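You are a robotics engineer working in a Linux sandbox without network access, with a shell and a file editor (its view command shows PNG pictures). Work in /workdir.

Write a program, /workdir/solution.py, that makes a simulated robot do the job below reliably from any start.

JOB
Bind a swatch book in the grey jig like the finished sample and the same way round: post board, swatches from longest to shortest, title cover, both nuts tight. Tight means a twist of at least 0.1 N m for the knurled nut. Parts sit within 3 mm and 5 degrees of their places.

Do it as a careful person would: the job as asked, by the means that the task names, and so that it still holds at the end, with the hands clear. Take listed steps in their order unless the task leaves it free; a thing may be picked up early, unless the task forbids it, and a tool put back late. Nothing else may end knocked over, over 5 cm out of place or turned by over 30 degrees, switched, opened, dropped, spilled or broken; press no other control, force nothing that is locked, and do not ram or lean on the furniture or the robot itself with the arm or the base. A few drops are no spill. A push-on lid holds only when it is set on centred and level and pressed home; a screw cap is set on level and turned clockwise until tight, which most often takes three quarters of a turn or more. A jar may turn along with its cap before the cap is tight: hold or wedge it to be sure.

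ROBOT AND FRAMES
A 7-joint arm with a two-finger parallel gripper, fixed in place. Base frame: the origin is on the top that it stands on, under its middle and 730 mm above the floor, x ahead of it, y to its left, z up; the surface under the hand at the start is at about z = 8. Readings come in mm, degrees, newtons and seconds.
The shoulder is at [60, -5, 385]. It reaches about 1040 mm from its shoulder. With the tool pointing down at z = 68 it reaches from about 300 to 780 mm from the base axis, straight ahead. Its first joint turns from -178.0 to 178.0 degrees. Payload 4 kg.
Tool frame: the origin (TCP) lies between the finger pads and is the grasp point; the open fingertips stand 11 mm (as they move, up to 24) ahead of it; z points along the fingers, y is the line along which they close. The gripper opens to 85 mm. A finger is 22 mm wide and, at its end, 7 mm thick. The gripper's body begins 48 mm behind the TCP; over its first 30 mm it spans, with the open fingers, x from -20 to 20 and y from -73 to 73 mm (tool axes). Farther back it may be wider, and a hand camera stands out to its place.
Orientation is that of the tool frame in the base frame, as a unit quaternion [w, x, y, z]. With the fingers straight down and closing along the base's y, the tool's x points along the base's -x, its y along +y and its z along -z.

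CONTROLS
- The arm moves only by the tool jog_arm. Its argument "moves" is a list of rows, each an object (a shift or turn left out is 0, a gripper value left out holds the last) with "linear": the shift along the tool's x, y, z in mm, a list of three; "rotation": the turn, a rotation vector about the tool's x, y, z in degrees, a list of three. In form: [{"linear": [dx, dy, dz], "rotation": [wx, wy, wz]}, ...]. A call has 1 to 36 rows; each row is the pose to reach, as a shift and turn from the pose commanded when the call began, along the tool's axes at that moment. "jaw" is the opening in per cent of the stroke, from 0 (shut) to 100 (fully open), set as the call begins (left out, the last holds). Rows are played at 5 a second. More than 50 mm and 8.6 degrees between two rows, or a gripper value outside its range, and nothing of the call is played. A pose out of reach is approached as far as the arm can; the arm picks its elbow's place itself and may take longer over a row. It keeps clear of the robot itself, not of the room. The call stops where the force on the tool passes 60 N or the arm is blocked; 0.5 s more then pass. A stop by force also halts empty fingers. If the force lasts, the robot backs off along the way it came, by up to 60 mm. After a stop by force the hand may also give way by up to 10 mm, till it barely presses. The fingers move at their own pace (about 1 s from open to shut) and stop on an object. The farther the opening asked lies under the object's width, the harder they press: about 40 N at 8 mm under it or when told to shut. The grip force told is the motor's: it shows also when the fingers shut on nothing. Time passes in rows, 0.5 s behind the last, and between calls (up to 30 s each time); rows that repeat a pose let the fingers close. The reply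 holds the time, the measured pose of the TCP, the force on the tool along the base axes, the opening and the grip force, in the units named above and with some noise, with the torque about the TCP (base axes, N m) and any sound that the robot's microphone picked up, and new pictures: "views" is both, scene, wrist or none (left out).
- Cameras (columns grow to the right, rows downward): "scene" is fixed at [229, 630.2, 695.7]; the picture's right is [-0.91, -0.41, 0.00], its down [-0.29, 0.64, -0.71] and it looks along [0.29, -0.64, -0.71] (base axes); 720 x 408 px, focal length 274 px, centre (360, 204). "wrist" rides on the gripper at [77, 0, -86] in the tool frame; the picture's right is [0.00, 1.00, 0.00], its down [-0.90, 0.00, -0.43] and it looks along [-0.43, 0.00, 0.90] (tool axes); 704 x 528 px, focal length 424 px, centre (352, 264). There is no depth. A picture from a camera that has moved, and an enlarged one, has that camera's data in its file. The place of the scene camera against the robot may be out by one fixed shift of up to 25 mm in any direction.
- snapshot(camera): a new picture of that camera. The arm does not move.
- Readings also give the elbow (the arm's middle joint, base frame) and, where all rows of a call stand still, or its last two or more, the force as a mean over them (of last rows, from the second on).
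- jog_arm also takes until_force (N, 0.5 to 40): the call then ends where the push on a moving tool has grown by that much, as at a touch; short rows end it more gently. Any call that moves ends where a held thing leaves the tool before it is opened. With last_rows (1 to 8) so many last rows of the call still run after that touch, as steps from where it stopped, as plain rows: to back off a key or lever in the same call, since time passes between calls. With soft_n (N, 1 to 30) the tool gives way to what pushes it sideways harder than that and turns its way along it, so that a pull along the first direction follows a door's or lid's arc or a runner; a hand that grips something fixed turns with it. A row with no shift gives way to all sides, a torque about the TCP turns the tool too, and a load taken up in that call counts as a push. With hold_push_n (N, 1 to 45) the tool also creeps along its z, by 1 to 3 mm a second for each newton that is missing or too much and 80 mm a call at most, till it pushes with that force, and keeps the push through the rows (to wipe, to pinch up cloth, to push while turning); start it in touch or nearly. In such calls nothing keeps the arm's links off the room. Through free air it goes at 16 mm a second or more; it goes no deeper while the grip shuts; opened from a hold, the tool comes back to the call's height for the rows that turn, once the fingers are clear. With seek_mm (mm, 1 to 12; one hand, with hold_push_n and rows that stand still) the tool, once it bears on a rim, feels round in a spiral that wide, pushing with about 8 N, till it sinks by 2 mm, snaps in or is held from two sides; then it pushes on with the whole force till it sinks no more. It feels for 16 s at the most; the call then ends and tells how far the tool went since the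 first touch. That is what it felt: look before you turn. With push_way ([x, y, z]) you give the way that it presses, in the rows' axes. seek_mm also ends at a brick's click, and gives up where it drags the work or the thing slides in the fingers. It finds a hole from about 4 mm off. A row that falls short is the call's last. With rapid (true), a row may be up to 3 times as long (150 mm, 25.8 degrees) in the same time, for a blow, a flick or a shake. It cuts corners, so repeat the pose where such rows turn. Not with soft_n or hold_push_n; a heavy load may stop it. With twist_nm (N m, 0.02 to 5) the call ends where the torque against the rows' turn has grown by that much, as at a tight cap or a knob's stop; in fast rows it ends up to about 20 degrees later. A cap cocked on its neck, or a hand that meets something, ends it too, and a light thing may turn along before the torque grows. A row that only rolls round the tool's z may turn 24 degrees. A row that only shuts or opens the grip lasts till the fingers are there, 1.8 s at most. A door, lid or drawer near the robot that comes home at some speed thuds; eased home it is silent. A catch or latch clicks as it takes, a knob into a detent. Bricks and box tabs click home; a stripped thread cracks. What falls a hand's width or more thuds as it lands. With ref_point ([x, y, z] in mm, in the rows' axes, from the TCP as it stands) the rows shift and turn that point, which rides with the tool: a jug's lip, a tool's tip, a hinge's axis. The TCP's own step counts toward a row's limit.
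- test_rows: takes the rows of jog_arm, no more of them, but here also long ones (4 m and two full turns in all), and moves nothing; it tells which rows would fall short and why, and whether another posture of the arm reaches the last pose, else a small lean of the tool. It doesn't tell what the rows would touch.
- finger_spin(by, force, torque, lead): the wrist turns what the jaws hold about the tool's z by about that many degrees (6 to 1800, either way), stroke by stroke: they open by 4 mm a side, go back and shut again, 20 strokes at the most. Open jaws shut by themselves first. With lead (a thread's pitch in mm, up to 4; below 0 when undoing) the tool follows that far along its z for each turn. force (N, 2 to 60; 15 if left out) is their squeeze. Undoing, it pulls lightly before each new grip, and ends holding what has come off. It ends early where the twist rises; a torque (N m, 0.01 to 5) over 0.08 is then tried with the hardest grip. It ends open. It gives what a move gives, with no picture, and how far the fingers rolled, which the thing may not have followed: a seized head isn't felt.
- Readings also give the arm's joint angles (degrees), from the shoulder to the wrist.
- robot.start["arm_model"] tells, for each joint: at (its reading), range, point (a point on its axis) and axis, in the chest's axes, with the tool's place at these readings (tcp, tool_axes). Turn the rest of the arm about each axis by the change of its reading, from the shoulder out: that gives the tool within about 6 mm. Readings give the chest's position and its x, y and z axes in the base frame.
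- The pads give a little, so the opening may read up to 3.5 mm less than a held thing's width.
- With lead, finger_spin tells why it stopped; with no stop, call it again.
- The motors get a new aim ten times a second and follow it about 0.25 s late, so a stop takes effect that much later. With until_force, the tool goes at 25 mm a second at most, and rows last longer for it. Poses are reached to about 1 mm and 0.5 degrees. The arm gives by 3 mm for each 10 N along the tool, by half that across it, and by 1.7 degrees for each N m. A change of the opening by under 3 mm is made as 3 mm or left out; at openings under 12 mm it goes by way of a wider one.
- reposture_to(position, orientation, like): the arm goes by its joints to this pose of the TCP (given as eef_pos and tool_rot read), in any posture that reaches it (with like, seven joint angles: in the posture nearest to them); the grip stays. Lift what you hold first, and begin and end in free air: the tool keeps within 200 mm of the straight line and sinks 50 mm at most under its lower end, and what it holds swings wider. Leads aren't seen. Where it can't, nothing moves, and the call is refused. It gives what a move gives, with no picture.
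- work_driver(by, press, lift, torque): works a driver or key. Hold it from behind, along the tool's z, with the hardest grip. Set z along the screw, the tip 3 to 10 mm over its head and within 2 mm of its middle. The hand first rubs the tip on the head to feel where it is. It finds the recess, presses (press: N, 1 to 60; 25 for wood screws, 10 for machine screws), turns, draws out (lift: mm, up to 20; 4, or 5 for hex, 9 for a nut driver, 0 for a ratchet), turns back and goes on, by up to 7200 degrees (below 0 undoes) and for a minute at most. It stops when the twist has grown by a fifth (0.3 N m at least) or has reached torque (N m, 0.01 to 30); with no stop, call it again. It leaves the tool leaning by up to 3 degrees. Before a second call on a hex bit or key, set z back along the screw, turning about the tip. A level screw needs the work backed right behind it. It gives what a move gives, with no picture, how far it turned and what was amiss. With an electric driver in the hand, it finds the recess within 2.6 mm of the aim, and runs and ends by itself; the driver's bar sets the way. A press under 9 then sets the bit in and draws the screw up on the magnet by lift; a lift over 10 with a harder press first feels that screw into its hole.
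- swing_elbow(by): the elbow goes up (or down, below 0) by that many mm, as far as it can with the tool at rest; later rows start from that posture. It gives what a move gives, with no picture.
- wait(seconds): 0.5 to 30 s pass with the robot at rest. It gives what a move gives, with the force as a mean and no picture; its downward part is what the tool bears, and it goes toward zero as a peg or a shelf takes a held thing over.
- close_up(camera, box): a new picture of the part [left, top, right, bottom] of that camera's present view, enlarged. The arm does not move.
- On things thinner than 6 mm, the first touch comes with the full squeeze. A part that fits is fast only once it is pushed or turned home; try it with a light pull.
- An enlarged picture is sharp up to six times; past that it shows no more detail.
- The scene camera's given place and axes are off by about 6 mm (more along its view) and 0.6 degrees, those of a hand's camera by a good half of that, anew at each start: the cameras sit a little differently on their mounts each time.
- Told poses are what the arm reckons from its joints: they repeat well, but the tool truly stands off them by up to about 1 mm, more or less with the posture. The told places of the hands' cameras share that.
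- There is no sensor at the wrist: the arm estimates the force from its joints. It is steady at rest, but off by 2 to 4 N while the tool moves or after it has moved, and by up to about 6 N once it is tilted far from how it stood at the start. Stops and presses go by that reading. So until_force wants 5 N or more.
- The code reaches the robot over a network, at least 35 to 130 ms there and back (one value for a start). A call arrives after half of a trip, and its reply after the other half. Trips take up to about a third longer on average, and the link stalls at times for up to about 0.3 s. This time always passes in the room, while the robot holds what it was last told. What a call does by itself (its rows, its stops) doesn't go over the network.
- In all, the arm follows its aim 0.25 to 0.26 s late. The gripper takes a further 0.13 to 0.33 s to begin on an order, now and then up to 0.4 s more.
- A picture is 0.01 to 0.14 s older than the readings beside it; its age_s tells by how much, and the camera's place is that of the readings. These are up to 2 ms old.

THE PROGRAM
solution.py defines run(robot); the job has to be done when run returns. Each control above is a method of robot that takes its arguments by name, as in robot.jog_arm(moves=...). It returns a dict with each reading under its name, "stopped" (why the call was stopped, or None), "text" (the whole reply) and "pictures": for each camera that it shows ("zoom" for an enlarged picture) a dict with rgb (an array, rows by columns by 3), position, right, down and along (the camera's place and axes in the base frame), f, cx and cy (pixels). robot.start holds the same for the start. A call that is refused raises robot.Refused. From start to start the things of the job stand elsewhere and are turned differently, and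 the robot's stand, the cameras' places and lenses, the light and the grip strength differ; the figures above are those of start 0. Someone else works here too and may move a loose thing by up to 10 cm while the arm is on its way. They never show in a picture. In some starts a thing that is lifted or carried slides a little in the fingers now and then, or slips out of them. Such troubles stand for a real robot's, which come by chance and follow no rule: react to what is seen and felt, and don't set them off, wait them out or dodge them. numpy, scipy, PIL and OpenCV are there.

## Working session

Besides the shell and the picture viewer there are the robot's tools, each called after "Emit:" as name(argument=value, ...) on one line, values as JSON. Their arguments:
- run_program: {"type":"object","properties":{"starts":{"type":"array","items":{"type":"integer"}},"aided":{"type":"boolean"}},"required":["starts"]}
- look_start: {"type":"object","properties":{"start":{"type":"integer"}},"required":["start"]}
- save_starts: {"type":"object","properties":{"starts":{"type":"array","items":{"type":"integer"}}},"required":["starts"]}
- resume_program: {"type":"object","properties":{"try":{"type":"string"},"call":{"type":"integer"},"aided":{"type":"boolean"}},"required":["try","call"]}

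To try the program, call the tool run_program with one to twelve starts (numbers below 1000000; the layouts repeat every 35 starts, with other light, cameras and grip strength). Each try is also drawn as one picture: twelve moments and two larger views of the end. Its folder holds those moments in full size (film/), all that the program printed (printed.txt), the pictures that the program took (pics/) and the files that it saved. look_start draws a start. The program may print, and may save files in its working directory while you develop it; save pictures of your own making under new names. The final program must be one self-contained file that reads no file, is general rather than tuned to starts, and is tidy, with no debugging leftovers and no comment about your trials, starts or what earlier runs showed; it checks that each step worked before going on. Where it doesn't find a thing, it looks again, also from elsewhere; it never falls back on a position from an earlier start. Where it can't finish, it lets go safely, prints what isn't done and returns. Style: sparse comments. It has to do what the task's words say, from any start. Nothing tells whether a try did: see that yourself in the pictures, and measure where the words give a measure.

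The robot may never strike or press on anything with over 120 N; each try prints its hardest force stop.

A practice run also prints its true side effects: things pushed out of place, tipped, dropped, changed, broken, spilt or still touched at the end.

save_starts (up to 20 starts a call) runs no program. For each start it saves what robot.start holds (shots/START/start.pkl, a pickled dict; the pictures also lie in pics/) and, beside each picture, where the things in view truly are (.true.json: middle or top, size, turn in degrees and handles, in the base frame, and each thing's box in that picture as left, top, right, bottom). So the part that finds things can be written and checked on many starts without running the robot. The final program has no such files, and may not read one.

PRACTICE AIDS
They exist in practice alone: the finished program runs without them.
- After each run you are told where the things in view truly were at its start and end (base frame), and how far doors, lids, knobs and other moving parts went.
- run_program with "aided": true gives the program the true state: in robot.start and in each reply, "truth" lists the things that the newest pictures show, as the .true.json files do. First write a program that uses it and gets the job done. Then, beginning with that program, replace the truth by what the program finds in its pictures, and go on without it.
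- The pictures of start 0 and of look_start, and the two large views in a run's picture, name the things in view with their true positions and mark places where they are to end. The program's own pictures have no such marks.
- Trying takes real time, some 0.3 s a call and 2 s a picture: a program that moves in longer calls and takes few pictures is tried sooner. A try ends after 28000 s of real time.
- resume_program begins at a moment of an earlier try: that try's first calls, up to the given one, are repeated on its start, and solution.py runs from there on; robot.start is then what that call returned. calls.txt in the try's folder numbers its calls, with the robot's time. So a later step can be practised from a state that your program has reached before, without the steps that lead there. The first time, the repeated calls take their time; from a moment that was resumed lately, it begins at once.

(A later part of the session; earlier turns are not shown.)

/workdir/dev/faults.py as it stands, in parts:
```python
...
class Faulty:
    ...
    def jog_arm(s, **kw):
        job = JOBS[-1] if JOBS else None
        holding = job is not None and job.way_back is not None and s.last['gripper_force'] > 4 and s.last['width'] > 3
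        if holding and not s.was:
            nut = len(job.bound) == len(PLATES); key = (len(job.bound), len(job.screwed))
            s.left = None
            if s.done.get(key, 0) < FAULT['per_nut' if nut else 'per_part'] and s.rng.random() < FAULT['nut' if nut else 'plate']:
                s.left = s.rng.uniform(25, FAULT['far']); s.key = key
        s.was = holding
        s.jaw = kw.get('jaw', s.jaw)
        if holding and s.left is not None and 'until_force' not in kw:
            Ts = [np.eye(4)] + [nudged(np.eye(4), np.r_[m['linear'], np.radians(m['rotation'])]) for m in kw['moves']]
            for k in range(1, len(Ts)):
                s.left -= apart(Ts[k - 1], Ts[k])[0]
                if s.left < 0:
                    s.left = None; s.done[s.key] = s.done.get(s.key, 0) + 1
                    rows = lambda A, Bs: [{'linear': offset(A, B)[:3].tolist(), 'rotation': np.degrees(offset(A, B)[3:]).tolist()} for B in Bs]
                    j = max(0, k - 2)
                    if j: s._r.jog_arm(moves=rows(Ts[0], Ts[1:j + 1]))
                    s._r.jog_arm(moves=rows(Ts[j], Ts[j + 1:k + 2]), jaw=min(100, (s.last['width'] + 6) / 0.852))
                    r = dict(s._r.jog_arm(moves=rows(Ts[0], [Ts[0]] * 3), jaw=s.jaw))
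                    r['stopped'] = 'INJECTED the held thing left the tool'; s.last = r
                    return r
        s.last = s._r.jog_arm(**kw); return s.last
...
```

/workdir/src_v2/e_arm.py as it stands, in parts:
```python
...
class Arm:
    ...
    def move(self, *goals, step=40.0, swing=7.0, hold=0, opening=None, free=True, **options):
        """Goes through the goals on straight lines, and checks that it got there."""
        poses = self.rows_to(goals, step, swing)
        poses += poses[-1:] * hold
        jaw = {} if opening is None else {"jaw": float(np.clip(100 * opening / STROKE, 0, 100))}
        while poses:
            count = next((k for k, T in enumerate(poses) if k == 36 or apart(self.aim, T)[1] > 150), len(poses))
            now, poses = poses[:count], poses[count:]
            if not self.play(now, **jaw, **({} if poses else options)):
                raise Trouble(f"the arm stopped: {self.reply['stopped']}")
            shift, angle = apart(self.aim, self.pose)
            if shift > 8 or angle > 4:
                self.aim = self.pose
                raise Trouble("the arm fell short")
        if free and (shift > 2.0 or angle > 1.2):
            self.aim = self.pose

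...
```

Emit:
run_program(starts=[15,17,20,21,24,26,27,28,29,30,31,32], aided=true)

```text
start 15: the program ran to its end; ended at 1027 s after 352 calls; force stops 0; side effects: none; picture: runs/017_start15/film.png
truly, at the start (base frame, mm): post board middle [528.0, 38.0, 31.0], turned 170.0 degrees; paper swatch middle [330.0, -237.0, 10.0], turned -179.0 degrees; paper swatch middle [710.0, -61.0, 10.0], turned -177.0 degrees; paper swatch middle [328.0, -69.0, 10.0], turned -179.0 degrees; paper swatch middle [719.0, -229.0, 10.0], turned -177.0 degrees; paper swatch middle [330.0, -321.0, 10.0], turned -179.0 degrees; paper swatch middle [706.0, 23.0, 10.0], turned -177.0 degrees; paper swatch middle [715.0, -145.0, 10.0], turned -177.0 degrees; title cover middle [329.0, -153.0, 10.0], turned -179.0 degrees; knurled nut middle [563.0, -56.0, 6.0], turned -152.0 degrees; second left window handle middle [285.0, -529.0, 447.0], turned to 0.0 degrees (shut 0.0, open 90.0); slat rest middle [329.0, -195.0, 4.0], turned -179.0 degrees
truly, at the end (base frame, mm): post board middle [530.0, -160.0, 31.0], turned 180.0 degrees; paper swatch middle [534.0, -160.0, 13.0], turned 180.0 degrees; paper swatch middle [540.0, -160.0, 18.0], turned 180.0 degrees; paper swatch middle [545.0, -161.0, 22.0], turned 180.0 degrees; paper swatch middle [550.0, -160.0, 27.0], turned 180.0 degrees; paper swatch middle [555.0, -160.0, 31.0], turned 180.0 degrees; paper swatch middle [560.0, -160.0, 36.0], turned 180.0 degrees; paper swatch middle [565.0, -160.0, 40.0], turned -180.0 degrees; title cover middle [571.0, -160.0, 44.0], turned 180.0 degrees; knurled nut middle [539.0, -175.0, 51.0], turned 61.0 degrees; knurled nut middle [601.0, -175.0, 51.0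], turned 136.0 degrees; finished sample middle [623.0, -341.0, 37.0], turned -175.0 degrees; slat rest middle [713.0, -103.0, 4.0], turned -177.0 degrees; slat rest middle [329.0, -195.0, 4.0], turned -179.0 degrees; slat rest middle [528.0, 38.0, 4.0], turned 170.0 degrees
truly, parts that move: second left window handle turns from 0 (shut) to 90 (open) degrees: 0 at the start, 0 to 0 on the way, 0 at the end
The swatch book is bound and both nuts are tight.

start 17: the program ran to its end; ended at 921 s after 313 calls; force stops 0; side effects: none; picture: runs/017_start17/film.png
truly, at the start (base frame, mm): post board middle [524.0, 240.0, 29.0], turned -26.0 degrees; paper swatch middle [262.0, 113.0, 10.0], turned -179.0 degrees; paper swatch middle [714.0, 131.0, 10.0], turned 174.0 degrees; paper swatch middle [260.0, 281.0, 10.0], turned -179.0 degrees; paper swatch middle [695.0, -36.0, 10.0], turned 174.0 degrees; paper swatch middle [262.0, 29.0, 10.0], turned -179.0 degrees; paper swatch middle [724.0, 215.0, 10.0], turned 174.0 degrees; paper swatch middle [705.0, 48.0, 10.0], turned 174.0 degrees; title cover middle [261.0, 197.0, 10.0], turned -179.0 degrees; knurled nut middle [359.0, 265.0, 6.0], turned -4.0 degrees; knurled nut middle [443.0, 21.0, 6.0], turned 29.0 degrees; finished sample middle [410.0, -90.0, 37.0], turned -178.0 degrees; slat rest middle [709.0, 89.0, 4.0], turned 174.0 degrees; slat rest middle [483.0, 290.0, 4.0], turned 179.0 degrees; slat rest middle [261.0, 155.0, 4.0], turned -179.0 degrees
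truly, at the end (base frame, mm): post board middle [480.0, 90.0, 31.0], turned 180.0 degrees; paper swatch middle [485.0, 90.0, 13.0], turned 180.0 degrees; paper swatch middle [491.0, 90.0, 18.0], turned -180.0 degrees; paper swatch middle [496.0, 90.0, 22.0], turned 180.0 degrees; paper swatch middle [500.0, 89.0, 27.0], turned 180.0 degrees; paper swatch middle [506.0, 90.0, 31.0], turned 179.0 degrees; paper swatch middle [511.0, 89.0, 36.0], turned 180.0 degrees; paper swatch middle [516.0, 89.0, 40.0], turned 179.0 degrees; title cover middle [521.0, 90.0, 44.0], turned 179.0 degrees; knurled nut middle [489.0, 75.0, 51.0], turned -20.0 degrees; knurled nut middle [551.0, 75.0, 51.0], turned 30.0 degrees; finished sample middle [410.0, -90.0, 37.0], turned -178.0 degrees; slat rest middle [483.0, 290.0, 4.0], turned 179.0 degrees; slat rest middle [709.0, 89.0, 4.0], turned 174.0 degrees; slat rest middle [261.0, 155.0, 4.0], turned -179.0 degrees
truly, parts that move: second left window sash turns from 0 (shut) to 80 (open) degrees: 0 at the start, 0 to 0 on the way, 0 at the end
The swatch book is bound and both nuts are tight.

start 20: the program ran to its end; ended at 913 s after 307 calls; force stops 0; side effects: none; picture: runs/017_start20/film.png
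truly, at the start (base frame, mm): post board middle [483.0, 235.0, 27.0], turned 95.0 degrees; paper swatch middle [217.0, 126.0, 10.0], turned 172.0 degrees; paper swatch middle [697.0, 174.0, 10.0], turned -177.0 degrees; paper swatch middle [239.0, 293.0, 10.0], turned 172.0 degrees; paper swatch middle [705.0, 6.0, 10.0], turned -177.0 degrees; paper swatch middle [206.0, 43.0, 10.0], turned 172.0 degrees; paper swatch middle [693.0, 258.0, 10.0], turned -177.0 degrees; paper swatch middle [701.0, 90.0, 10.0], turned -177.0 degrees; title cover middle [228.0, 210.0, 10.0], turned 172.0 degrees; knurled nut middle [592.0, 61.0, 6.0], turned -129.0 degrees; knurled nut middle [445.0, -6.0, 6.0], turned -63.0 degrees; second left window sash middle [489.0, -353.0, 585.0], turned to 0.0 degrees (shut 0.0, open 80.0); second left window handle middle [235.0, -279.0, 447.0], turned to 0.0 degrees (shut 0.0, open 90.0); finished sample middle [418.0, -103.0, 37.0], turned 169.0 degrees
truly, at the end (base frame, mm): post board middle [480.0, 90.0, 31.0], turned 180.0 degrees; paper swatch middle [485.0, 90.0, 13.0], turned 180.0 degrees; paper swatch middle [490.0, 90.0, 18.0], turned 180.0 degrees; paper swatch middle [494.0, 90.0, 22.0], turned 180.0 degrees; paper swatch middle [499.0, 90.0, 27.0], turned 179.0 degrees; paper swatch middle [504.0, 90.0, 31.0], turned 180.0 degrees; paper swatch middle [509.0, 89.0, 36.0], turned 180.0 degrees; paper swatch middle [515.0, 90.0, 40.0], turned 180.0 degrees; title cover middle [520.0, 90.0, 44.0], turned -180.0 degrees; knurled nut middle [551.0, 75.0, 51.0], turned -126.0 degrees; knurled nut middle [489.0, 75.0, 51.0], turned -6.0 degrees; finished sample middle [418.0, -103.0, 37.0], turned 169.0 degrees; slat rest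 middle [481.0, 290.0, 4.0], turned -176.0 degrees; slat rest middle [699.0, 132.0, 4.0], turned -177.0 degrees; slat rest middle [223.0, 168.0, 4.0], turned 172.0 degrees
truly, parts that move: second left window sash turns from 0 (shut) to 80 (open) degrees: 0 at the start, 0 to 0 on the way, 0 at the end; second left window handle turns from 0 (shut) to 90 (open) degrees: 0 at the start, 0 to 0 on the way, 0 at the end
The swatch book is bound and both nuts are tight.

start 21: the program ran to its end; ended at 1079 s after 320 calls; force stops 0; side effects: none; picture: runs/017_start21/film.png
truly, at the start (base frame, mm): post board middle [599.0, 199.0, 31.0], turned -119.0 degrees; paper swatch middle [309.0, 77.0, 10.0], turned 165.0 degrees; paper swatch middle [753.0, 136.0, 10.0], turned 176.0 degrees; paper swatch middle [352.0, 240.0, 10.0], turned 165.0 degrees; paper swatch middle [740.0, -31.0, 10.0], turned 176.0 degrees; paper swatch middle [287.0, -4.0, 10.0], turned 165.0 degrees; paper swatch middle [759.0, 220.0, 10.0], turned 176.0 degrees; paper swatch middle [747.0, 52.0, 10.0], turned 176.0 degrees; title cover middle [330.0, 159.0, 10.0], turned 165.0 degrees; knurled nut middle [408.0, -159.0, 6.0], turned -46.0 degrees; knurled nut middle [604.0, 104.0, 6.0], turned 127.0 degrees; slat rest middle [320.0, 118.0, 4.0], turned 165.0 degrees; slat rest middle [530.0, 220.0, 4.0], turned 180.0 degrees; finished sample middle [546.0, -104.0, 37.0], turned -156.0 degrees
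truly, at the end (base frame, mm): post board middle [530.0, 40.0, 31.0], turned 180.0 degrees; paper swatch middle [534.0, 40.0, 13.0], turned 180.0 degrees; paper swatch middle [539.0, 40.0, 18.0], turned 180.0 degrees; paper swatch middle [544.0, 40.0, 22.0], turned 179.0 degrees; paper swatch middle [550.0, 40.0, 27.0], turned 179.0 degrees; paper swatch middle [554.0, 40.0, 31.0], turned 179.0 degrees; paper swatch middle [560.0, 40.0, 36.0], turned 179.0 degrees; paper swatch middle [564.0, 40.0, 40.0], turned 179.0 degrees; title cover middle [570.0, 40.0, 44.0], turned 179.0 degrees; knurled nut middle [539.0, 25.0, 51.0], turned -37.0 degrees; knurled nut middle [601.0, 25.0, 51.0], turned 70.0 degrees; finished sample middle [546.0, -104.0, 37.0], turned -156.0 degrees; slat rest middle [531.0, 220.0, 4.0], turned 179.0 degrees; slat rest middle [750.0, 94.0, 4.0], turned 176.0 degrees; slat rest middle [320.0, 120.0, 4.0], turned 165.0 degrees
The swatch book is bound and both nuts are tight.

start 24: the program ran to its end; ended at 1148 s after 419 calls; force stops 0; side effects: none; picture: runs/017_start24/film.png
truly, at the start (base frame, mm): post board middle [462.0, 276.0, 30.0], turned 177.0 degrees; paper swatch middle [242.0, 119.0, 10.0], turned 179.0 degrees; paper swatch middle [695.0, 179.0, 10.0], turned 173.0 degrees; paper swatch middle [245.0, 287.0, 10.0], turned 179.0 degrees; paper swatch middle [675.0, 12.0, 10.0], turned 173.0 degrees; paper swatch middle [240.0, 35.0, 10.0], turned 179.0 degrees; paper swatch middle [704.0, 262.0, 10.0], turned 173.0 degrees; paper swatch middle [685.0, 95.0, 10.0], turned 173.0 degrees; title cover middle [243.0, 203.0, 10.0], turned 179.0 degrees; knurled nut middle [552.0, 74.0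, 6.0], turned 113.0 degrees; knurled nut middle [367.0, 344.0, 6.0], turned -78.0 degrees; second left window sash middle [489.0, -303.0, 585.0], turned to 0.0 degrees (shut 0.0, open 80.0); second left window handle middle [235.0, -229.0, 447.0], turned to 0.0 degrees (shut 0.0, open 90.0); finished sample middle [431.0, -61.0, 37.0], turned -157.0 degrees
truly, at the end (base frame, mm): post board middle [480.0, 140.0, 31.0], turned 180.0 degrees; paper swatch middle [484.0, 140.0, 13.0], turned 180.0 degrees; paper swatch middle [489.0, 140.0, 18.0], turned 180.0 degrees; paper swatch middle [494.0, 140.0, 22.0], turned 179.0 degrees; paper swatch middle [499.0, 140.0, 27.0], turned 179.0 degrees; paper swatch middle [504.0, 139.0, 31.0], turned 180.0 degrees; paper swatch middle [509.0, 140.0, 36.0], turned 180.0 degrees; paper swatch middle [514.0, 140.0, 40.0], turned 180.0 degrees; title cover middle [519.0, 140.0, 44.0], turned 180.0 degrees; knurled nut middle [551.0, 125.0, 51.0], turned 160.0 degrees; knurled nut middle [489.0, 125.0, 51.0], turned 52.0 degrees; slat rest middle [690.0, 137.0, 4.0], turned 173.0 degrees; finished sample middle [431.0, -61.0, 37.0], turned -157.0 degrees; slat rest middle [480.0, 320.0, 4.0], turned 180.0 degrees; slat rest middle [242.0, 161.0, 4.0], turned 179.0 degrees
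truly, parts that move: second left window sash turns from 0 (shut) to 80 (open) degrees: 0 at the start, 0 to 0 on the way, 0 at the end; second left window handle turns from 0 (shut) to 90 (open) degrees: 0 at the start, 0 to 0 on the way, 0 at the end
Stopped because the arm fell short. Not done: nut, nut.

start 26: the program ran to its end; ended at 1111 s after 408 calls; force stops 0; side effects: none; picture: runs/017_start26/film.png
truly, at the start (base frame, mm): post board middle [569.0, 304.0, 30.0], turned 50.0 degrees; paper swatch middle [286.0, 149.0, 10.0], turned 165.0 degrees; paper swatch middle [756.0, 193.0, 10.0], turned 163.0 degrees; paper swatch middle [328.0, 312.0, 10.0], turned 165.0 degrees; paper swatch middle [708.0, 33.0, 10.0], turned 163.0 degrees; paper swatch middle [265.0, 68.0, 10.0], turned 165.0 degrees; paper swatch middle [781.0, 274.0, 10.0], turned 163.0 degrees; paper swatch middle [732.0, 113.0, 10.0], turned 163.0 degrees; title cover middle [307.0, 230.0, 10.0], turned 165.0 degrees; knurled nut middle [462.0, -123.0, 6.0], turned 52.0 degrees; knurled nut middle [418.0, 108.0, 6.0], turned 45.0 degrees; finished sample middle [513.0, -24.0, 37.0], turned -178.0 degrees; second left window sash middle [539.0, -303.0, 585.0], turned to 0.0 degrees (shut 0.0, open 80.0); slat rest middle [744.0, 153.0, 4.0], turned 163.0 degrees
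truly, at the end (base frame, mm): post board middle [530.0, 140.0, 31.0], turned 180.0 degrees; paper swatch middle [534.0, 140.0, 13.0], turned 180.0 degrees; paper swatch middle [539.0, 141.0, 18.0], turned 180.0 degrees; paper swatch middle [545.0, 140.0, 22.0], turned -180.0 degrees; paper swatch middle [549.0, 140.0, 27.0], turned -180.0 degrees; paper swatch middle [554.0, 140.0, 31.0], turned -180.0 degrees; paper swatch middle [559.0, 140.0, 36.0], turned 180.0 degrees; paper swatch middle [565.0, 140.0, 40.0], turned 180.0 degrees; title cover middle [570.0, 140.0, 44.0], turned 179.0 degrees; knurled nut middle [539.0, 125.0, 51.0], turned -61.0 degrees; knurled nut middle [601.0, 125.0, 51.0], turned 39.0 degrees; slat rest middle [744.0, 153.0, 4.0], turned 163.0 degrees; finished sample middle [513.0, -24.0, 37.0], turned -178.0 degrees; slat rest middle [530.0, 320.0, 4.0], turned 180.0 degrees; slat rest middle [296.0, 190.0, 4.0], turned 165.0 degrees
truly, parts that move: second left window sash turns from 0 (shut) to 80 (open) degrees: 0 at the start, 0 to 0 on the way, 0 at the end
Stopped because the arm fell short. Not done: nut, nut.

start 27: the program ran to its end; ended at 725 s after 287 calls; force stops 0; side effects: none; picture: runs/017_start27/film.png
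truly, at the start (base frame, mm): post board middle [588.0, 291.0, 31.0], turned -24.0 degrees; paper swatch middle [317.0, 82.0, 10.0], turned -169.0 degrees; paper swatch middle [781.0, 184.0, 10.0], turned 176.0 degrees; paper swatch middle [285.0, 247.0, 10.0], turned -169.0 degrees; paper swatch middle [769.0, 17.0, 10.0], turned 176.0 degrees; paper swatch middle [333.0, -1.0, 10.0], turned -169.0 degrees; paper swatch middle [788.0, 268.0, 10.0], turned 176.0 degrees; paper swatch middle [775.0, 101.0, 10.0], turned 176.0 degrees; title cover middle [301.0, 164.0, 10.0], turned -169.0 degrees; knurled nut middle [555.0, 176.0, 6.0], turned -14.0 degrees; knurled nut middle [487.0, 171.0, 6.0], turned -66.0 degrees; slat rest middle [548.0, 264.0, 4.0], turned 173.0 degrees; slat rest middle [309.0, 123.0, 4.0], turned -169.0 degrees
truly, at the end (base frame, mm): post board middle [530.0, 90.0, 31.0], turned -180.0 degrees; paper swatch middle [535.0, 90.0, 13.0], turned -180.0 degrees; paper swatch middle [540.0, 89.0, 18.0], turned 180.0 degrees; paper swatch middle [544.0, 90.0, 22.0], turned -180.0 degrees; paper swatch middle [550.0, 89.0, 27.0], turned 180.0 degrees; paper swatch middle [554.0, 89.0, 31.0], turned -179.0 degrees; paper swatch middle [539.0, 126.0, 24.0], turned -179.0 degrees; paper swatch middle [776.0, 102.0, 10.0], turned 176.0 degrees; title cover middle [301.0, 164.0, 10.0], turned -169.0 degrees; knurled nut middle [556.0, 180.0, 6.0], turned -13.0 degrees; knurled nut middle [487.0, 171.0, 6.0], turned -66.0 degrees; slat rest middle [548.0, 264.0, 4.0], turned 173.0 degrees; slat rest middle [779.0, 144.0, 4.0], turned 176.0 degrees; finished sample middle [550.0, -22.0, 37.0], turned 166.0 degrees; slat rest middle [309.0,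 123.0, 4.0], turned -169.0 degrees
truly, parts that move: second left window sash turns from 0 (shut) to 80 (open) degrees: 0 at the start, 0 to 0 on the way, 0 at the end
Stopped because the pink swatch is not to be seen. Not done: pink swatch, red swatch, title cover, nut, nut.

start 28: the program ran to its end; ended at 999 s after 288 calls; force stops 0; side effects: none; picture: runs/017_start28/film.png
truly, at the start (base frame, mm): post board middle [584.0, 318.0, 31.0], turned -165.0 degrees; paper swatch middle [307.0, 114.0, 10.0], turned 170.0 degrees; paper swatch middle [729.0, 111.0, 10.0], turned 174.0 degrees; paper swatch middle [337.0, 280.0, 10.0], turned 170.0 degrees; paper swatch middle [711.0, -56.0, 10.0], turned 174.0 degrees; paper swatch middle [292.0, 32.0, 10.0], turned 170.0 degrees; paper swatch middle [738.0, 194.0, 10.0], turned 174.0 degrees; paper swatch middle [720.0, 27.0, 10.0], turned 174.0 degrees; title cover middle [322.0, 197.0, 10.0], turned 170.0 degrees; knurled nut middle [441.0, 226.0, 6.0], turned -101.0 degrees; knurled nut middle [596.0, 204.0, 6.0], turned 38.0 degrees; finished sample middle [503.0, -61.0, 37.0], turned -176.0 degrees; second left window handle middle [285.0, -229.0, 447.0], turned to 0.0 degrees (shut 0.0, open 90.0); slat rest middle [314.0, 156.0, 4.0], turned 170.0 degrees; slat rest middle [530.0, 320.0, 4.0], turned -180.0 degrees; slat rest middle [725.0, 69.0, 4.0], turned 174.0 degrees
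truly, at the end (base frame, mm): post board middle [530.0, 140.0, 31.0], turned 180.0 degrees; paper swatch middle [535.0, 140.0, 13.0], turned 180.0 degrees; paper swatch middle [540.0, 140.0, 18.0], turned 180.0 degrees; paper swatch middle [545.0, 140.0, 22.0], turned 180.0 degrees; paper swatch middle [550.0, 140.0, 27.0], turned -180.0 degrees; paper swatch middle [555.0, 140.0, 31.0], turned 180.0 degrees; paper swatch middle [560.0, 140.0, 36.0], turned 179.0 degrees; paper swatch middle [565.0, 140.0, 40.0], turned 179.0 degrees; title cover middle [570.0, 140.0, 44.0], turned 179.0 degrees; knurled nut middle [539.0, 125.0, 51.0], turned -135.0 degrees; knurled nut middle [601.0, 125.0, 51.0], turned -15.0 degrees; finished sample middle [503.0, -61.0, 37.0], turned -176.0 degrees; slat rest middle [725.0, 69.0, 4.0], turned 174.0 degrees; slat rest middle [530.0, 320.0, 4.0], turned -180.0 degrees; slat rest middle [314.0, 156.0, 4.0], turned 170.0 degrees
truly, parts that move: second left window handle turns from 0 (shut) to 90 (open) degrees: 0 at the start, 0 to 0 on the way, 0 at the end; second left window sash turns from 0 (shut) to 80 (open) degrees: 0 at the start, 0 to 0 on the way, 0 at the end
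The swatch book is bound and both nuts are tight.

start 29: the program ran to its end; ended at 901 s after 296 calls; force stops 0; side effects: none; picture: runs/017_start29/film.png
truly, at the start (base frame, mm): post board middle [457.0, 92.0, 31.0], turned 179.0 degrees; paper swatch middle [237.0, -207.0, 10.0], turned 161.0 degrees; paper swatch middle [724.0, -85.0, 10.0], turned -177.0 degrees; paper swatch middle [293.0, -49.0, 10.0], turned 161.0 degrees; paper swatch middle [731.0, -253.0, 10.0], turned -177.0 degrees; paper swatch middle [210.0, -287.0, 10.0], turned 161.0 degrees; paper swatch middle [720.0, -1.0, 10.0], turned -177.0 degrees; paper swatch middle [727.0, -169.0, 10.0], turned -177.0 degrees; title cover middle [265.0, -128.0, 10.0], turned 161.0 degrees; knurled nut middle [560.0, -53.0, 6.0], turned 154.0 degrees; knurled nut middle [610.0, -50.0, 6.0], turned 152.0 degrees; finished sample middle [488.0, -296.0, 37.0], turned -153.0 degrees; slat rest middle [725.0, -127.0, 4.0], turned -177.0 degrees; slat rest middle [251.0, -168.0, 4.0], turned 161.0 degrees; slat rest middle [457.0, 92.0, 4.0], turned 179.0 degrees; second left window handle middle [235.0, -479.0, 447.0], turned to 0.0 degrees (shut 0.0, open 90.0)
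truly, at the end (base frame, mm): post board middle [480.0, -110.0, 31.0], turned 180.0 degrees; paper swatch middle [485.0, -110.0, 13.0], turned 180.0 degrees; paper swatch middle [491.0, -111.0, 18.0], turned 180.0 degrees; paper swatch middle [495.0, -111.0, 22.0], turned 180.0 degrees; paper swatch middle [501.0, -111.0, 27.0], turned 180.0 degrees; paper swatch middle [506.0, -110.0, 31.0], turned 180.0 degrees; paper swatch middle [511.0, -111.0, 36.0], turned 180.0 degrees; paper swatch middle [516.0, -110.0, 40.0], turned 180.0 degrees; title cover middle [521.0, -110.0, 44.0], turned 180.0 degrees; knurled nut middle [489.0, -125.0, 51.0], turned -152.0 degrees; knurled nut middle [551.0, -125.0, 51.0], turned 122.0 degrees; finished sample middle [488.0, -296.0, 37.0], turned -153.0 degrees; slat rest middle [457.0, 92.0, 4.0], turned 179.0 degrees; slat rest middle [725.0, -127.0, 4.0], turned -177.0 degrees; slat rest middle [251.0, -168.0, 4.0], turned 161.0 degrees
truly, parts that move: second left window handle turns from 0 (shut) to 90 (open) degrees: 0 at the start, 0 to 0 on the way, 0 at the end; second left window sash turns from 0 (shut) to 80 (open) degrees: 0 at the start, 0 to 0 on the way, 0 at the end
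The swatch book is bound and both nuts are tight.

start 30: the program ran to its end; ended at 852 s after 268 calls; force stops 0; side effects: none; picture: runs/017_start30/film.png
truly, at the start (base frame, mm): post board middle [475.0, 248.0, 28.0], turned -149.0 degrees; paper swatch middle [286.0, 173.0, 10.0], turned -179.0 degrees; paper swatch middle [775.0, 259.0, 10.0], turned 176.0 degrees; paper swatch middle [285.0, 341.0, 10.0], turned -179.0 degrees; paper swatch middle [764.0, 91.0, 10.0], turned 176.0 degrees; paper swatch middle [287.0, 89.0, 10.0], turned -179.0 degrees; paper swatch middle [780.0, 343.0, 10.0], turned 176.0 degrees; paper swatch middle [769.0, 175.0, 10.0], turned 176.0 degrees; title cover middle [285.0, 257.0, 10.0], turned -179.0 degrees; knurled nut middle [567.0, 71.0, 6.0], turned -101.0 degrees; knurled nut middle [427.0, 83.0, 6.0], turned 27.0 degrees; finished sample middle [539.0, -45.0, 37.0], turned 174.0 degrees; slat rest middle [286.0, 215.0, 4.0], turned -179.0 degrees; slat rest middle [530.0, 320.0, 4.0], turned 180.0 degrees
truly, at the end (base frame, mm): post board middle [530.0, 140.0, 31.0], turned 180.0 degrees; paper swatch middle [535.0, 140.0, 13.0], turned 180.0 degrees; paper swatch middle [540.0, 140.0, 18.0], turned 180.0 degrees; paper swatch middle [545.0, 139.0, 22.0], turned 180.0 degrees; paper swatch middle [551.0, 140.0, 27.0], turned 180.0 degrees; paper swatch middle [555.0, 140.0, 31.0], turned 180.0 degrees; paper swatch middle [561.0, 140.0, 36.0], turned 180.0 degrees; paper swatch middle [565.0, 139.0, 40.0], turned 180.0 degrees; title cover middle [571.0, 140.0, 44.0], turned 180.0 degrees; knurled nut middle [601.0, 125.0, 51.0], turned -154.0 degrees; knurled nut middle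 [539.0, 125.0, 51.0], turned 13.0 degrees; finished sample middle [539.0, -45.0, 37.0], turned 174.0 degrees; slat rest middle [530.0, 320.0, 4.0], turned -180.0 degrees; slat rest middle [773.0, 213.0, 4.0], turned 176.0 degrees; slat rest middle [286.0, 215.0, 4.0], turned -179.0 degrees
truly, parts that move: second left window sash turns from 0 (shut) to 80 (open) degrees: 0 at the start, 0 to 0 on the way, 0 at the end
The swatch book is bound and both nuts are tight.

start 31: the program ran to its end; ended at 980 s after 328 calls; force stops 0; side effects: none; picture: runs/017_start31/film.png
truly, at the start (base frame, mm): post board middle [575.0, 346.0, 31.0], turned 3.0 degrees; paper swatch middle [280.0, 142.0, 10.0], turned 169.0 degrees; paper swatch middle [741.0, 159.0, 10.0], turned 179.0 degrees; paper swatch middle [312.0, 307.0, 10.0], turned 169.0 degrees; paper swatch middle [738.0, -9.0, 10.0], turned 179.0 degrees; paper swatch middle [264.0, 60.0, 10.0], turned 169.0 degrees; paper swatch middle [742.0, 243.0, 10.0], turned 179.0 degrees; paper swatch middle [740.0, 75.0, 10.0], turned 179.0 degrees; title cover middle [296.0, 225.0, 10.0], turned 169.0 degrees; knurled nut middle [435.0, 324.0, 6.0], turned -66.0 degrees; knurled nut middle [418.0, 95.0, 6.0], turned -47.0 degrees; slat rest middle [530.0, 320.0, 4.0], turned 180.0 degrees; slat rest middle [288.0, 184.0, 4.0], turned 169.0 degrees
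truly, at the end (base frame, mm): post board middle [530.0, 140.0, 31.0], turned 180.0 degrees; paper swatch middle [535.0, 140.0, 13.0], turned -180.0 degrees; paper swatch middle [541.0, 141.0, 18.0], turned 180.0 degrees; paper swatch middle [546.0, 140.0, 22.0], turned -180.0 degrees; paper swatch middle [551.0, 141.0, 27.0], turned 180.0 degrees; paper swatch middle [556.0, 141.0, 31.0], turned 180.0 degrees; paper swatch middle [561.0, 141.0, 36.0], turned 180.0 degrees; paper swatch middle [566.0, 141.0, 40.0], turned 179.0 degrees; title cover middle [571.0, 141.0, 44.0], turned 179.0 degrees; knurled nut middle [539.0, 125.0, 51.0], turned -106.0 degrees; knurled nut middle [601.0, 125.0, 51.0], turned -57.0 degrees; finished sample middle [522.0, -37.0, 37.0], turned 145.0 degrees; slat rest middle [531.0, 320.0, 4.0], turned -180.0 degrees; slat rest middle [740.0, 117.0, 4.0], turned 179.0 degrees; slat rest middle [288.0, 184.0, 4.0], turned 169.0 degrees
truly, parts that move: second left window handle turns from 0 (shut) to 90 (open) degrees: 0 at the start, 0 to 0 on the way, 0 at the end; second left window sash turns from 0 (shut) to 80 (open) degrees: 0 at the start, 0 to 0 on the way, 0 at the end
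The swatch book is bound and both nuts are tight.

start 32: the program ran to its end; ended at 562 s after 306 calls; force stops 0; side effects: none; picture: runs/017_start32/film.png
truly, at the start (base frame, mm): post board middle [533.0, 299.0, 31.0], turned 17.0 degrees; paper swatch middle [283.0, 139.0, 10.0], turned 166.0 degrees; paper swatch middle [730.0, 246.0, 10.0], turned 178.0 degrees; paper swatch middle [325.0, 302.0, 10.0], turned 166.0 degrees; paper swatch middle [724.0, 78.0, 10.0], turned 178.0 degrees; paper swatch middle [263.0, 57.0, 10.0], turned 166.0 degrees; paper swatch middle [733.0, 330.0, 10.0], turned 178.0 degrees; paper swatch middle [727.0, 162.0, 10.0], turned 178.0 degrees; title cover middle [304.0, 220.0, 10.0], turned 166.0 degrees; knurled nut middle [638.0, 386.0, 6.0], turned 152.0 degrees; finished sample middle [575.0, -61.0, 37.0], turned -165.0 degrees; slat rest middle [518.0, 302.0, 4.0], turned 163.0 degrees; slat rest middle [728.0, 204.0, 4.0], turned 178.0 degrees; slat rest middle [294.0, 180.0, 4.0], turned 166.0 degrees
truly, at the end (base frame, mm): post board middle [530.0, 140.0, 31.0], turned 180.0 degrees; paper swatch middle [535.0, 140.0, 13.0], turned 180.0 degrees; paper swatch middle [539.0, 140.0, 18.0], turned 180.0 degrees; paper swatch middle [544.0, 140.0, 22.0], turned -180.0 degrees; paper swatch middle [550.0, 140.0, 27.0], turned 180.0 degrees; paper swatch middle [555.0, 140.0, 31.0], turned 180.0 degrees; paper swatch middle [501.0, 265.0, 2.0], turned 167.0 degrees; paper swatch middle [727.0, 162.0, 10.0], turned 178.0 degrees; title cover middle [305.0, 222.0, 10.0], turned 165.0 degrees; knurled nut middle [638.0, 386.0, 6.0], turned 152.0 degrees; slat rest middle [519.0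, 328.0, 4.0], turned 167.0 degrees; slat rest middle [728.0, 204.0, 4.0], turned 178.0 degrees; slat rest middle [294.0, 181.0, 4.0], turned 166.0 degrees; finished sample middle [575.0, -61.0, 37.0], turned -165.0 degrees
truly, parts that move: second left window sash turns from 0 (shut) to 80 (open) degrees: 0 at the start, 0 to 0 on the way, 0 at the end
Stopped because the fingers missed the pink swatch. Not done: pink swatch, red swatch, title cover, nut, nut.
```

```bash
cd /workdir; for d in runs/017_*; do echo "== $d"; awk '/^[0-9]+ /{n=$1} /TROUBLE|## drag/{print n, $0}' $d/log.txt | sed -e 's/the arm stopped: //; s/; the commanded.*//; s/## TROUBLE //; s/ the held thing left the tool//' | cut -c1-110; done
```

```text
== runs/017_start15
36 ('purple swatch',) INJECTED
106 ('yellow swatch',) INJECTED
110 ## drag [ 516.33 -106.02   30.42  180.      0.    -12.6 ] [-55.43  22.96   0.  ]
147 ('orange swatch',) INJECTED
151 ## drag [528.69 -85.9   28.89 180.     0.    -9.94] [-78.53 -32.53   0.  ]
156 ('orange swatch',) the arm fell short
159 ## drag [490.63 -93.35  29.08 180.     0.   -11.73] [-28.28  28.28   0.  ]
193 ('pink swatch',) stopped in row 7:
225 ('red swatch',) INJECTED
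275 (0,) INJECTED
== runs/017_start17
94 ('yellow swatch',) stopped in row 11:
126 ('orange swatch',) INJECTED
158 ('pink swatch',) INJECTED
208 ('title cover',) INJECTED
266 (1,) INJECTED
282 (1,) INJECTED
== runs/017_start20
54 ('blue swatch',) INJECTED
59 ('blue swatch',) the blue swatch has moved
92 ('green swatch',) INJECTED
162 ('pink swatch',) INJECTED
258 (1,) INJECTED
== runs/017_start21
52 ('blue swatch',) INJECTED
83 ('green swatch',) INJECTED
94 ('green swatch',) stopped in row 6:
104 ('green swatch',) stopped in row 6:
211 ('title cover',) INJECTED
276 (1,) INJECTED
== runs/017_start24
20 ('post board',) INJECTED
48 ('purple swatch',) INJECTED
118 ('yellow swatch',) INJECTED
169 ('pink swatch',) INJECTED
265 (1,) INJECTED
334 (0,) the arm fell short
343 (0,) the arm fell short
352 (0,) the arm fell short
361 (0,) the arm fell short
370 (0,) the arm fell short
379 (0,) the arm fell short
388 (0,) the arm fell short
397 (0,) the arm fell short
406 (0,) the arm fell short
415 (0,) the arm fell short
== runs/017_start26
55 ('blue swatch',) INJECTED
88 ('green swatch',) INJECTED
139 ('orange swatch',) INJECTED
226 (0,) INJECTED
251 (1,) INJECTED
267 (1,) INJECTED
323 (0,) the arm fell short
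332 (0,) the arm fell short
341 (0,) the arm fell short
350 (0,) the arm fell short
359 (0,) the arm fell short
368 (0,) the arm fell short
377 (0,) the arm fell short
386 (0,) the arm fell short
395 (0,) the arm fell short
404 (0,) the arm fell short
== runs/017_start27
55 ('blue swatch',) INJECTED
106 ('yellow swatch',) INJECTED
158 ('pink swatch',) INJECTED
170 ('pink swatch',) the pink swatch is not to be seen
174 ## drag [542.96 143.07  34.15 180.     0.    17.  ] [-23.1    9.57   0.  ]
190 ('pink swatch',) the pink swatch is not to be seen
195 ## drag [540.02 139.67  34.29 180.     0.   -13.28] [17.68 17.68  0.  ]
211 ('pink swatch',) the pink swatch is not to be seen
222 ('pink swatch',) the pink swatch is not to be seen
233 ('pink swatch',) the pink swatch is not to be seen
244 ('pink swatch',) the pink swatch is not to be seen
255 ('pink swatch',) the pink swatch is not to be seen
266 ('pink swatch',) the pink swatch is not to be seen
270 ## drag [540.43 138.46  34.32 180.     0.    16.58] [-17.68  17.68   0.  ]
286 ('pink swatch',) the pink swatch is not to be seen
== runs/017_start28
32 ('purple swatch',) stopped in row 7:
101 ('yellow swatch',) INJECTED
111 ('yellow swatch',) stopped in row 6:
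238 (1,) the nut has moved
== runs/017_start29
20 ('post board',) INJECTED
45 ('purple swatch',) stopped in row 6:
115 ('yellow swatch',) INJECTED
146 ('orange swatch',) stopped in row 4:
== runs/017_start30
18 ('post board',) INJECTED
161 ('red swatch',) INJECTED
237 (1,) INJECTED
== runs/017_start31
19 ('post board',) INJECTED
102 ('yellow swatch',) stopped in row 5:
115 ('yellow swatch',) INJECTED
166 ('pink swatch',) INJECTED
176 ('pink swatch',) stopped in row 6:
206 ('red swatch',) stopped in row 16:
210 ## drag [535.73 212.63  28.02 180.     0.    24.65] [-9.57 23.1   0.  ]
== runs/017_start32
36 ('purple swatch',) INJECTED
46 ('purple swatch',) stopped in row 6:
107 ('green swatch',) INJECTED
116 ('green swatch',) the fingers missed the green swatch
146 ('yellow swatch',) INJECTED
179 ('orange swatch',) INJECTED
211 ('pink swatch',) INJECTED
215 ## drag [521.84 209.65  28.91 180.     0.    24.9 ] [15.31 36.96  0.  ]
226 ('pink swatch',) something is in the way beside the pink swatch
234 ('pink swatch',) stopped in row 5:
242 ('pink swatch',) the fingers missed the pink swatch
245 ## drag [536.58 238.1   28.92 180.     0.    26.99] [-17.68  17.68   0.  ]
258 ('pink swatch',) the fingers missed the pink swatch
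264 ('pink swatch',) something is in the way beside the pink swatch
267 ## drag [519.71 256.28  28.64 180.     0.    29.57] [-17.68  17.68   0.  ]
280 ('pink swatch',) stopped in row 3:
288 ('pink swatch',) the fingers missed the pink swatch
296 ('pink swatch',) stopped in row 4:
304 ('pink swatch',) the fingers missed the pink swatch
```

```bash
cd /workdir && grep -v "^ " runs/017_start24/log.txt | awk '/^[0-9]+ /{n=$1} n>=322 && n<=340' | cut -c1-220; grep -v "^ " runs/017_start15/log.txt | awk '/^[0-9]+ /{n=$1} n>=150 && n<=158' | cut -c1-260
```

```text
322 finger_spin {'by': 1800, 'force': 15, 'torque': 0.2, 'lead': 1.0} t 936.4 [489.7, 124.6, 74.0] F [0.1, 0.1, 0.1] M [-0.09, 0.08, 0.08] w 31.0 0.1 q [51, 61, 56, 108, 112, -52, -154] 
323 finger_spin {'by': 1800, 'force': 15, 'torque': 0.2, 'lead': 1.0} t 984.7 [489.3, 124.9, 73.8] F [1.0, 0.1, -1.1] M [-0.06, 0.14, 0.02] w 30.2 0.1 q [33, 50, 25, 108, 142, -31, -5] the twist at the wrist rose to the 
324 jog_arm {'moves': 4, 'jaw': 39.9} t 986.1 [489.3, 124.9, 73.7] F [1.0, 0.1, -1.2] M [-0.07, 0.14, 0.02] w 34.6 0.0 q [33, 50, 25, 108, 142, -31, -5] 
325 jog_arm {'moves': 2} t 987.1 [489.6, 124.8, 88.8] F [0.2, -1.5, -1.9] M [0.05, -0.04, -0.13] w 34.6 0.1 q [34, 48, 26, 108, 143, -33, -6] 
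326 jog_arm {'moves': 1} t 987.9 [489.7, 124.6, 105.2] F [0.5, 0.4, -2.2] M [-0.22, 0.04, -0.1] w 34.6 0.2 q [35, 46, 28, 108, 144, -35, -7] 
327 jog_arm {'moves': 22, 'jaw': 70.4} t 992.9 [448.0, 124.2, 112.1] F [1.4, -1.1, -1.0] M [0.21, 0.24, 0.04] w 60.5 0.1 q [56, 55, 60, 116, 116, -52, -126] 
328 jog_arm {'moves': 5, 'jaw': 70.4, 'views': 'wrist'} t 994.6 [444.1, 124.3, 112.7] F [2.0, 0.2, -1.6] M [0.08, 0.32, 0.0] w 60.5 0.0 q [57, 56, 62, 116, 114, -53, -137] 
329 jog_arm {'moves': 5, 'jaw': 70.4, 'views': 'wrist'} t 996.2 [489.0, 124.8, 113.0] F [0.4, -0.2, -1.3] M [-0.24, 0.05, 0.03] w 60.5 0.0 q [53, 59, 62, 108, 116, -57, -141] 
## screwed [ 0.41 -0.06  0.4   0.05  0.1   0.  ] 0.92
330 jog_arm {'moves': 4, 'jaw': 39.9} t 997.8 [550.2, 123.5, 93.7] F [0.8, -1.0, -1.0] M [0.03, 0.16, 0.06] w 34.6 0.0 q [47, 64, 60, 96, 116, -61, -150] 
331 jog_arm {'moves': 1} t 998.6 [550.6, 123.9, 86.5] F [1.6, -0.1, 0.9] M [-0.08, 0.18, 0.12] w 34.6 0.1 q [47, 65, 60, 96, 115, -60, -150] 
332 jog_arm {'moves': 8, 'until_force': 6.0} t 1000.8 [549.9, 124.2, 72.2] F [0.9, -0.2, 0.7] M [0.02, 0.04, 0.1] w 34.6 0.1 q [47, 66, 58, 96, 114, -59, -149] 
333 jog_arm {'moves': 6, 'jaw': 0.0} t 1003.2 [549.8, 124.2, 72.3] F [0.3, 0.0, 0.9] M [0.03, -0.07, 0.11] w 19.4 29.7 q [47, 66, 58, 96, 114, -59, -149] 
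334 jog_arm {'moves': 17} t 1006.4 [549.7, 124.4, 72.5] F [0.2, -1.9, 1.6] M [0.3, 0.16, 0.06] w 20.2 29.4 q [54, 85, 86, 96, 95, -85, -176] 
## TROUBLE (0,) the arm fell short
335 jog_arm {'moves': 4, 'jaw': 37.8} t 1008.2 [549.8, 124.7, 72.4] F [0.4, -1.4, -0.8] M [0.23, 0.06, 0.06] w 32.0 0.1 q [54, 85, 86, 96, 94, -85, -175] 
336 jog_arm {'moves': 2} t 1009.2 [549.2, 125.2, 87.4] F [1.5, -0.4, -2.3] M [-0.01, 0.14, -0.15] w 32.0 0.0 q [54, 85, 88, 96, 95, -88, -175] 
337 jog_arm {'moves': 2} t 1010.2 [549.6, 125.0, 107.5] F [1.1, -0.7, -1.3] M [0.08, 0.14, -0.17] w 32.0 0.1 q [54, 85, 92, 96, 95, -91, -175] 
338 jog_arm {'moves': 1} t 1011.0 [549.4, 124.5, 134.6] F [1.3, -0.1, -1.6] M [-0.07, 0.24, -0.11] w 32.0 0.1 q [54, 84, 96, 96, 96, -96, -175] 
339 jog_arm {'moves': 7, 'jaw': 39.9} t 1013.0 [550.2, 124.7, 93.1] F [1.1, -0.7, 1.2] M [0.05, 0.2, 0.13] w 34.9 0.1 q [54, 88, 93, 96, 92, -92, -143] 
340 jog_arm {'moves': 1} t 1013.8 [550.5, 125.1, 85.2] F [1.0, -1.9, 0.9] M [0.17, 0.23, 0.15] w 34.9 0.1 q [54, 88, 92, 96, 92, -92, -143] 
150 jog_arm {'moves': 6, 'jaw': 100.0, 'views': 'wrist'} t 314.7 [503.7, -97.9, 230.1] F [-0.1, 1.9, -0.7] M [-0.36, 0.0, -0.11] w 84.8 0.1 q [-6, 24, 12, 116, -21, 27, 34] 
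## grip orange swatch [-15.     0.    18.99 180.     0.     0.  ] 56.8
151 jog_arm {'moves': 6, 'jaw': 77.5, 'views': 'wrist'} t 317.2 [522.3, -86.0, 144.0] F [-0.3, -0.2, 0.6] M [-0.07, -0.13, 0.06] w 66.1 0.1 q [-4, 38, 12, 112, -25, 23, 35] 
## hover orange swatch [543.72 -85.83   0.81  -0.03  -0.38   0.25] 0.93
## grip orange swatch [-35.     0.    18.99 180.     0.     0.  ] 60.9
## drag [528.69 -85.9   28.89 180.     0.    -9.94] [-78.53 -32.53   0.  ]
152 jog_arm {'moves': 7, 'jaw': 0.0} t 320.4 [528.6, -85.7, 144.1] F [-0.9, 1.1, -0.1] M [-0.39, -0.09, 0.03] w 0.0 31.1 q [3, 43, 21, 100, -22, 41, 20] 
153 jog_arm {'moves': 3} t 321.7 [529.1, -86.3, 48.6] F [-0.2, 0.8, 0.1] M [-0.09, -0.07, 0.05] w 0.0 31.6 q [0, 54, 16, 101, -26, 29, 23] 
154 jog_arm {'moves': 16, 'until_force': 6.0} t 324.9 [529.3, -86.1, 28.3] F [-0.6, 0.1, 0.7] M [-0.03, 0.03, 0.13] w 0.0 29.2 q [-1, 56, 14, 100, -27, 27, 24] stopped in row 13: the force on the tool changed by as much as was asked; the commanded pose now lie
155 jog_arm {'moves': 29, 'hold_push_n': 8.0, 'push_way': [0.0, 0.0, 1.0000000000000002]} t 331.4 [459.1, -111.2, 28.6] F [10.1, 12.6, 7.7] M [-0.08, -0.23, 0.16] w 0.0 31.5 q [-11, 52, 7, 114, -26, 15, 32] 
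156 jog_arm {'moves': 1} t 332.4 [450.6, -117.7, 53.6] F [-0.4, 1.1, -0.2] M [-0.13, -0.1, -0.09] w 0.0 31.5 q [-10, 49, 10, 115, -25, 19, 31] 
## TROUBLE ('orange swatch',) the arm fell short
157 jog_arm {'moves': 2} t 333.4 [451.4, -118.7, 74.0] F [0.7, 1.8, -0.9] M [-0.39, 0.02, -0.1] w 0.0 31.4 q [-9, 46, 12, 115, -24, 22, 30] 
158 jog_arm {'moves': 3} t 334.7 [451.0, -118.4, 135.6] F [0.8, 0.4, -0.6] M [-0.17, 0.07, 0.03] w 0.0 30.9 q [-5, 38, 17, 114, -20, 31, 26] 
## grip orange swatch [-49.     0.    18.99 180.     0.     0.  ] 5.1
```

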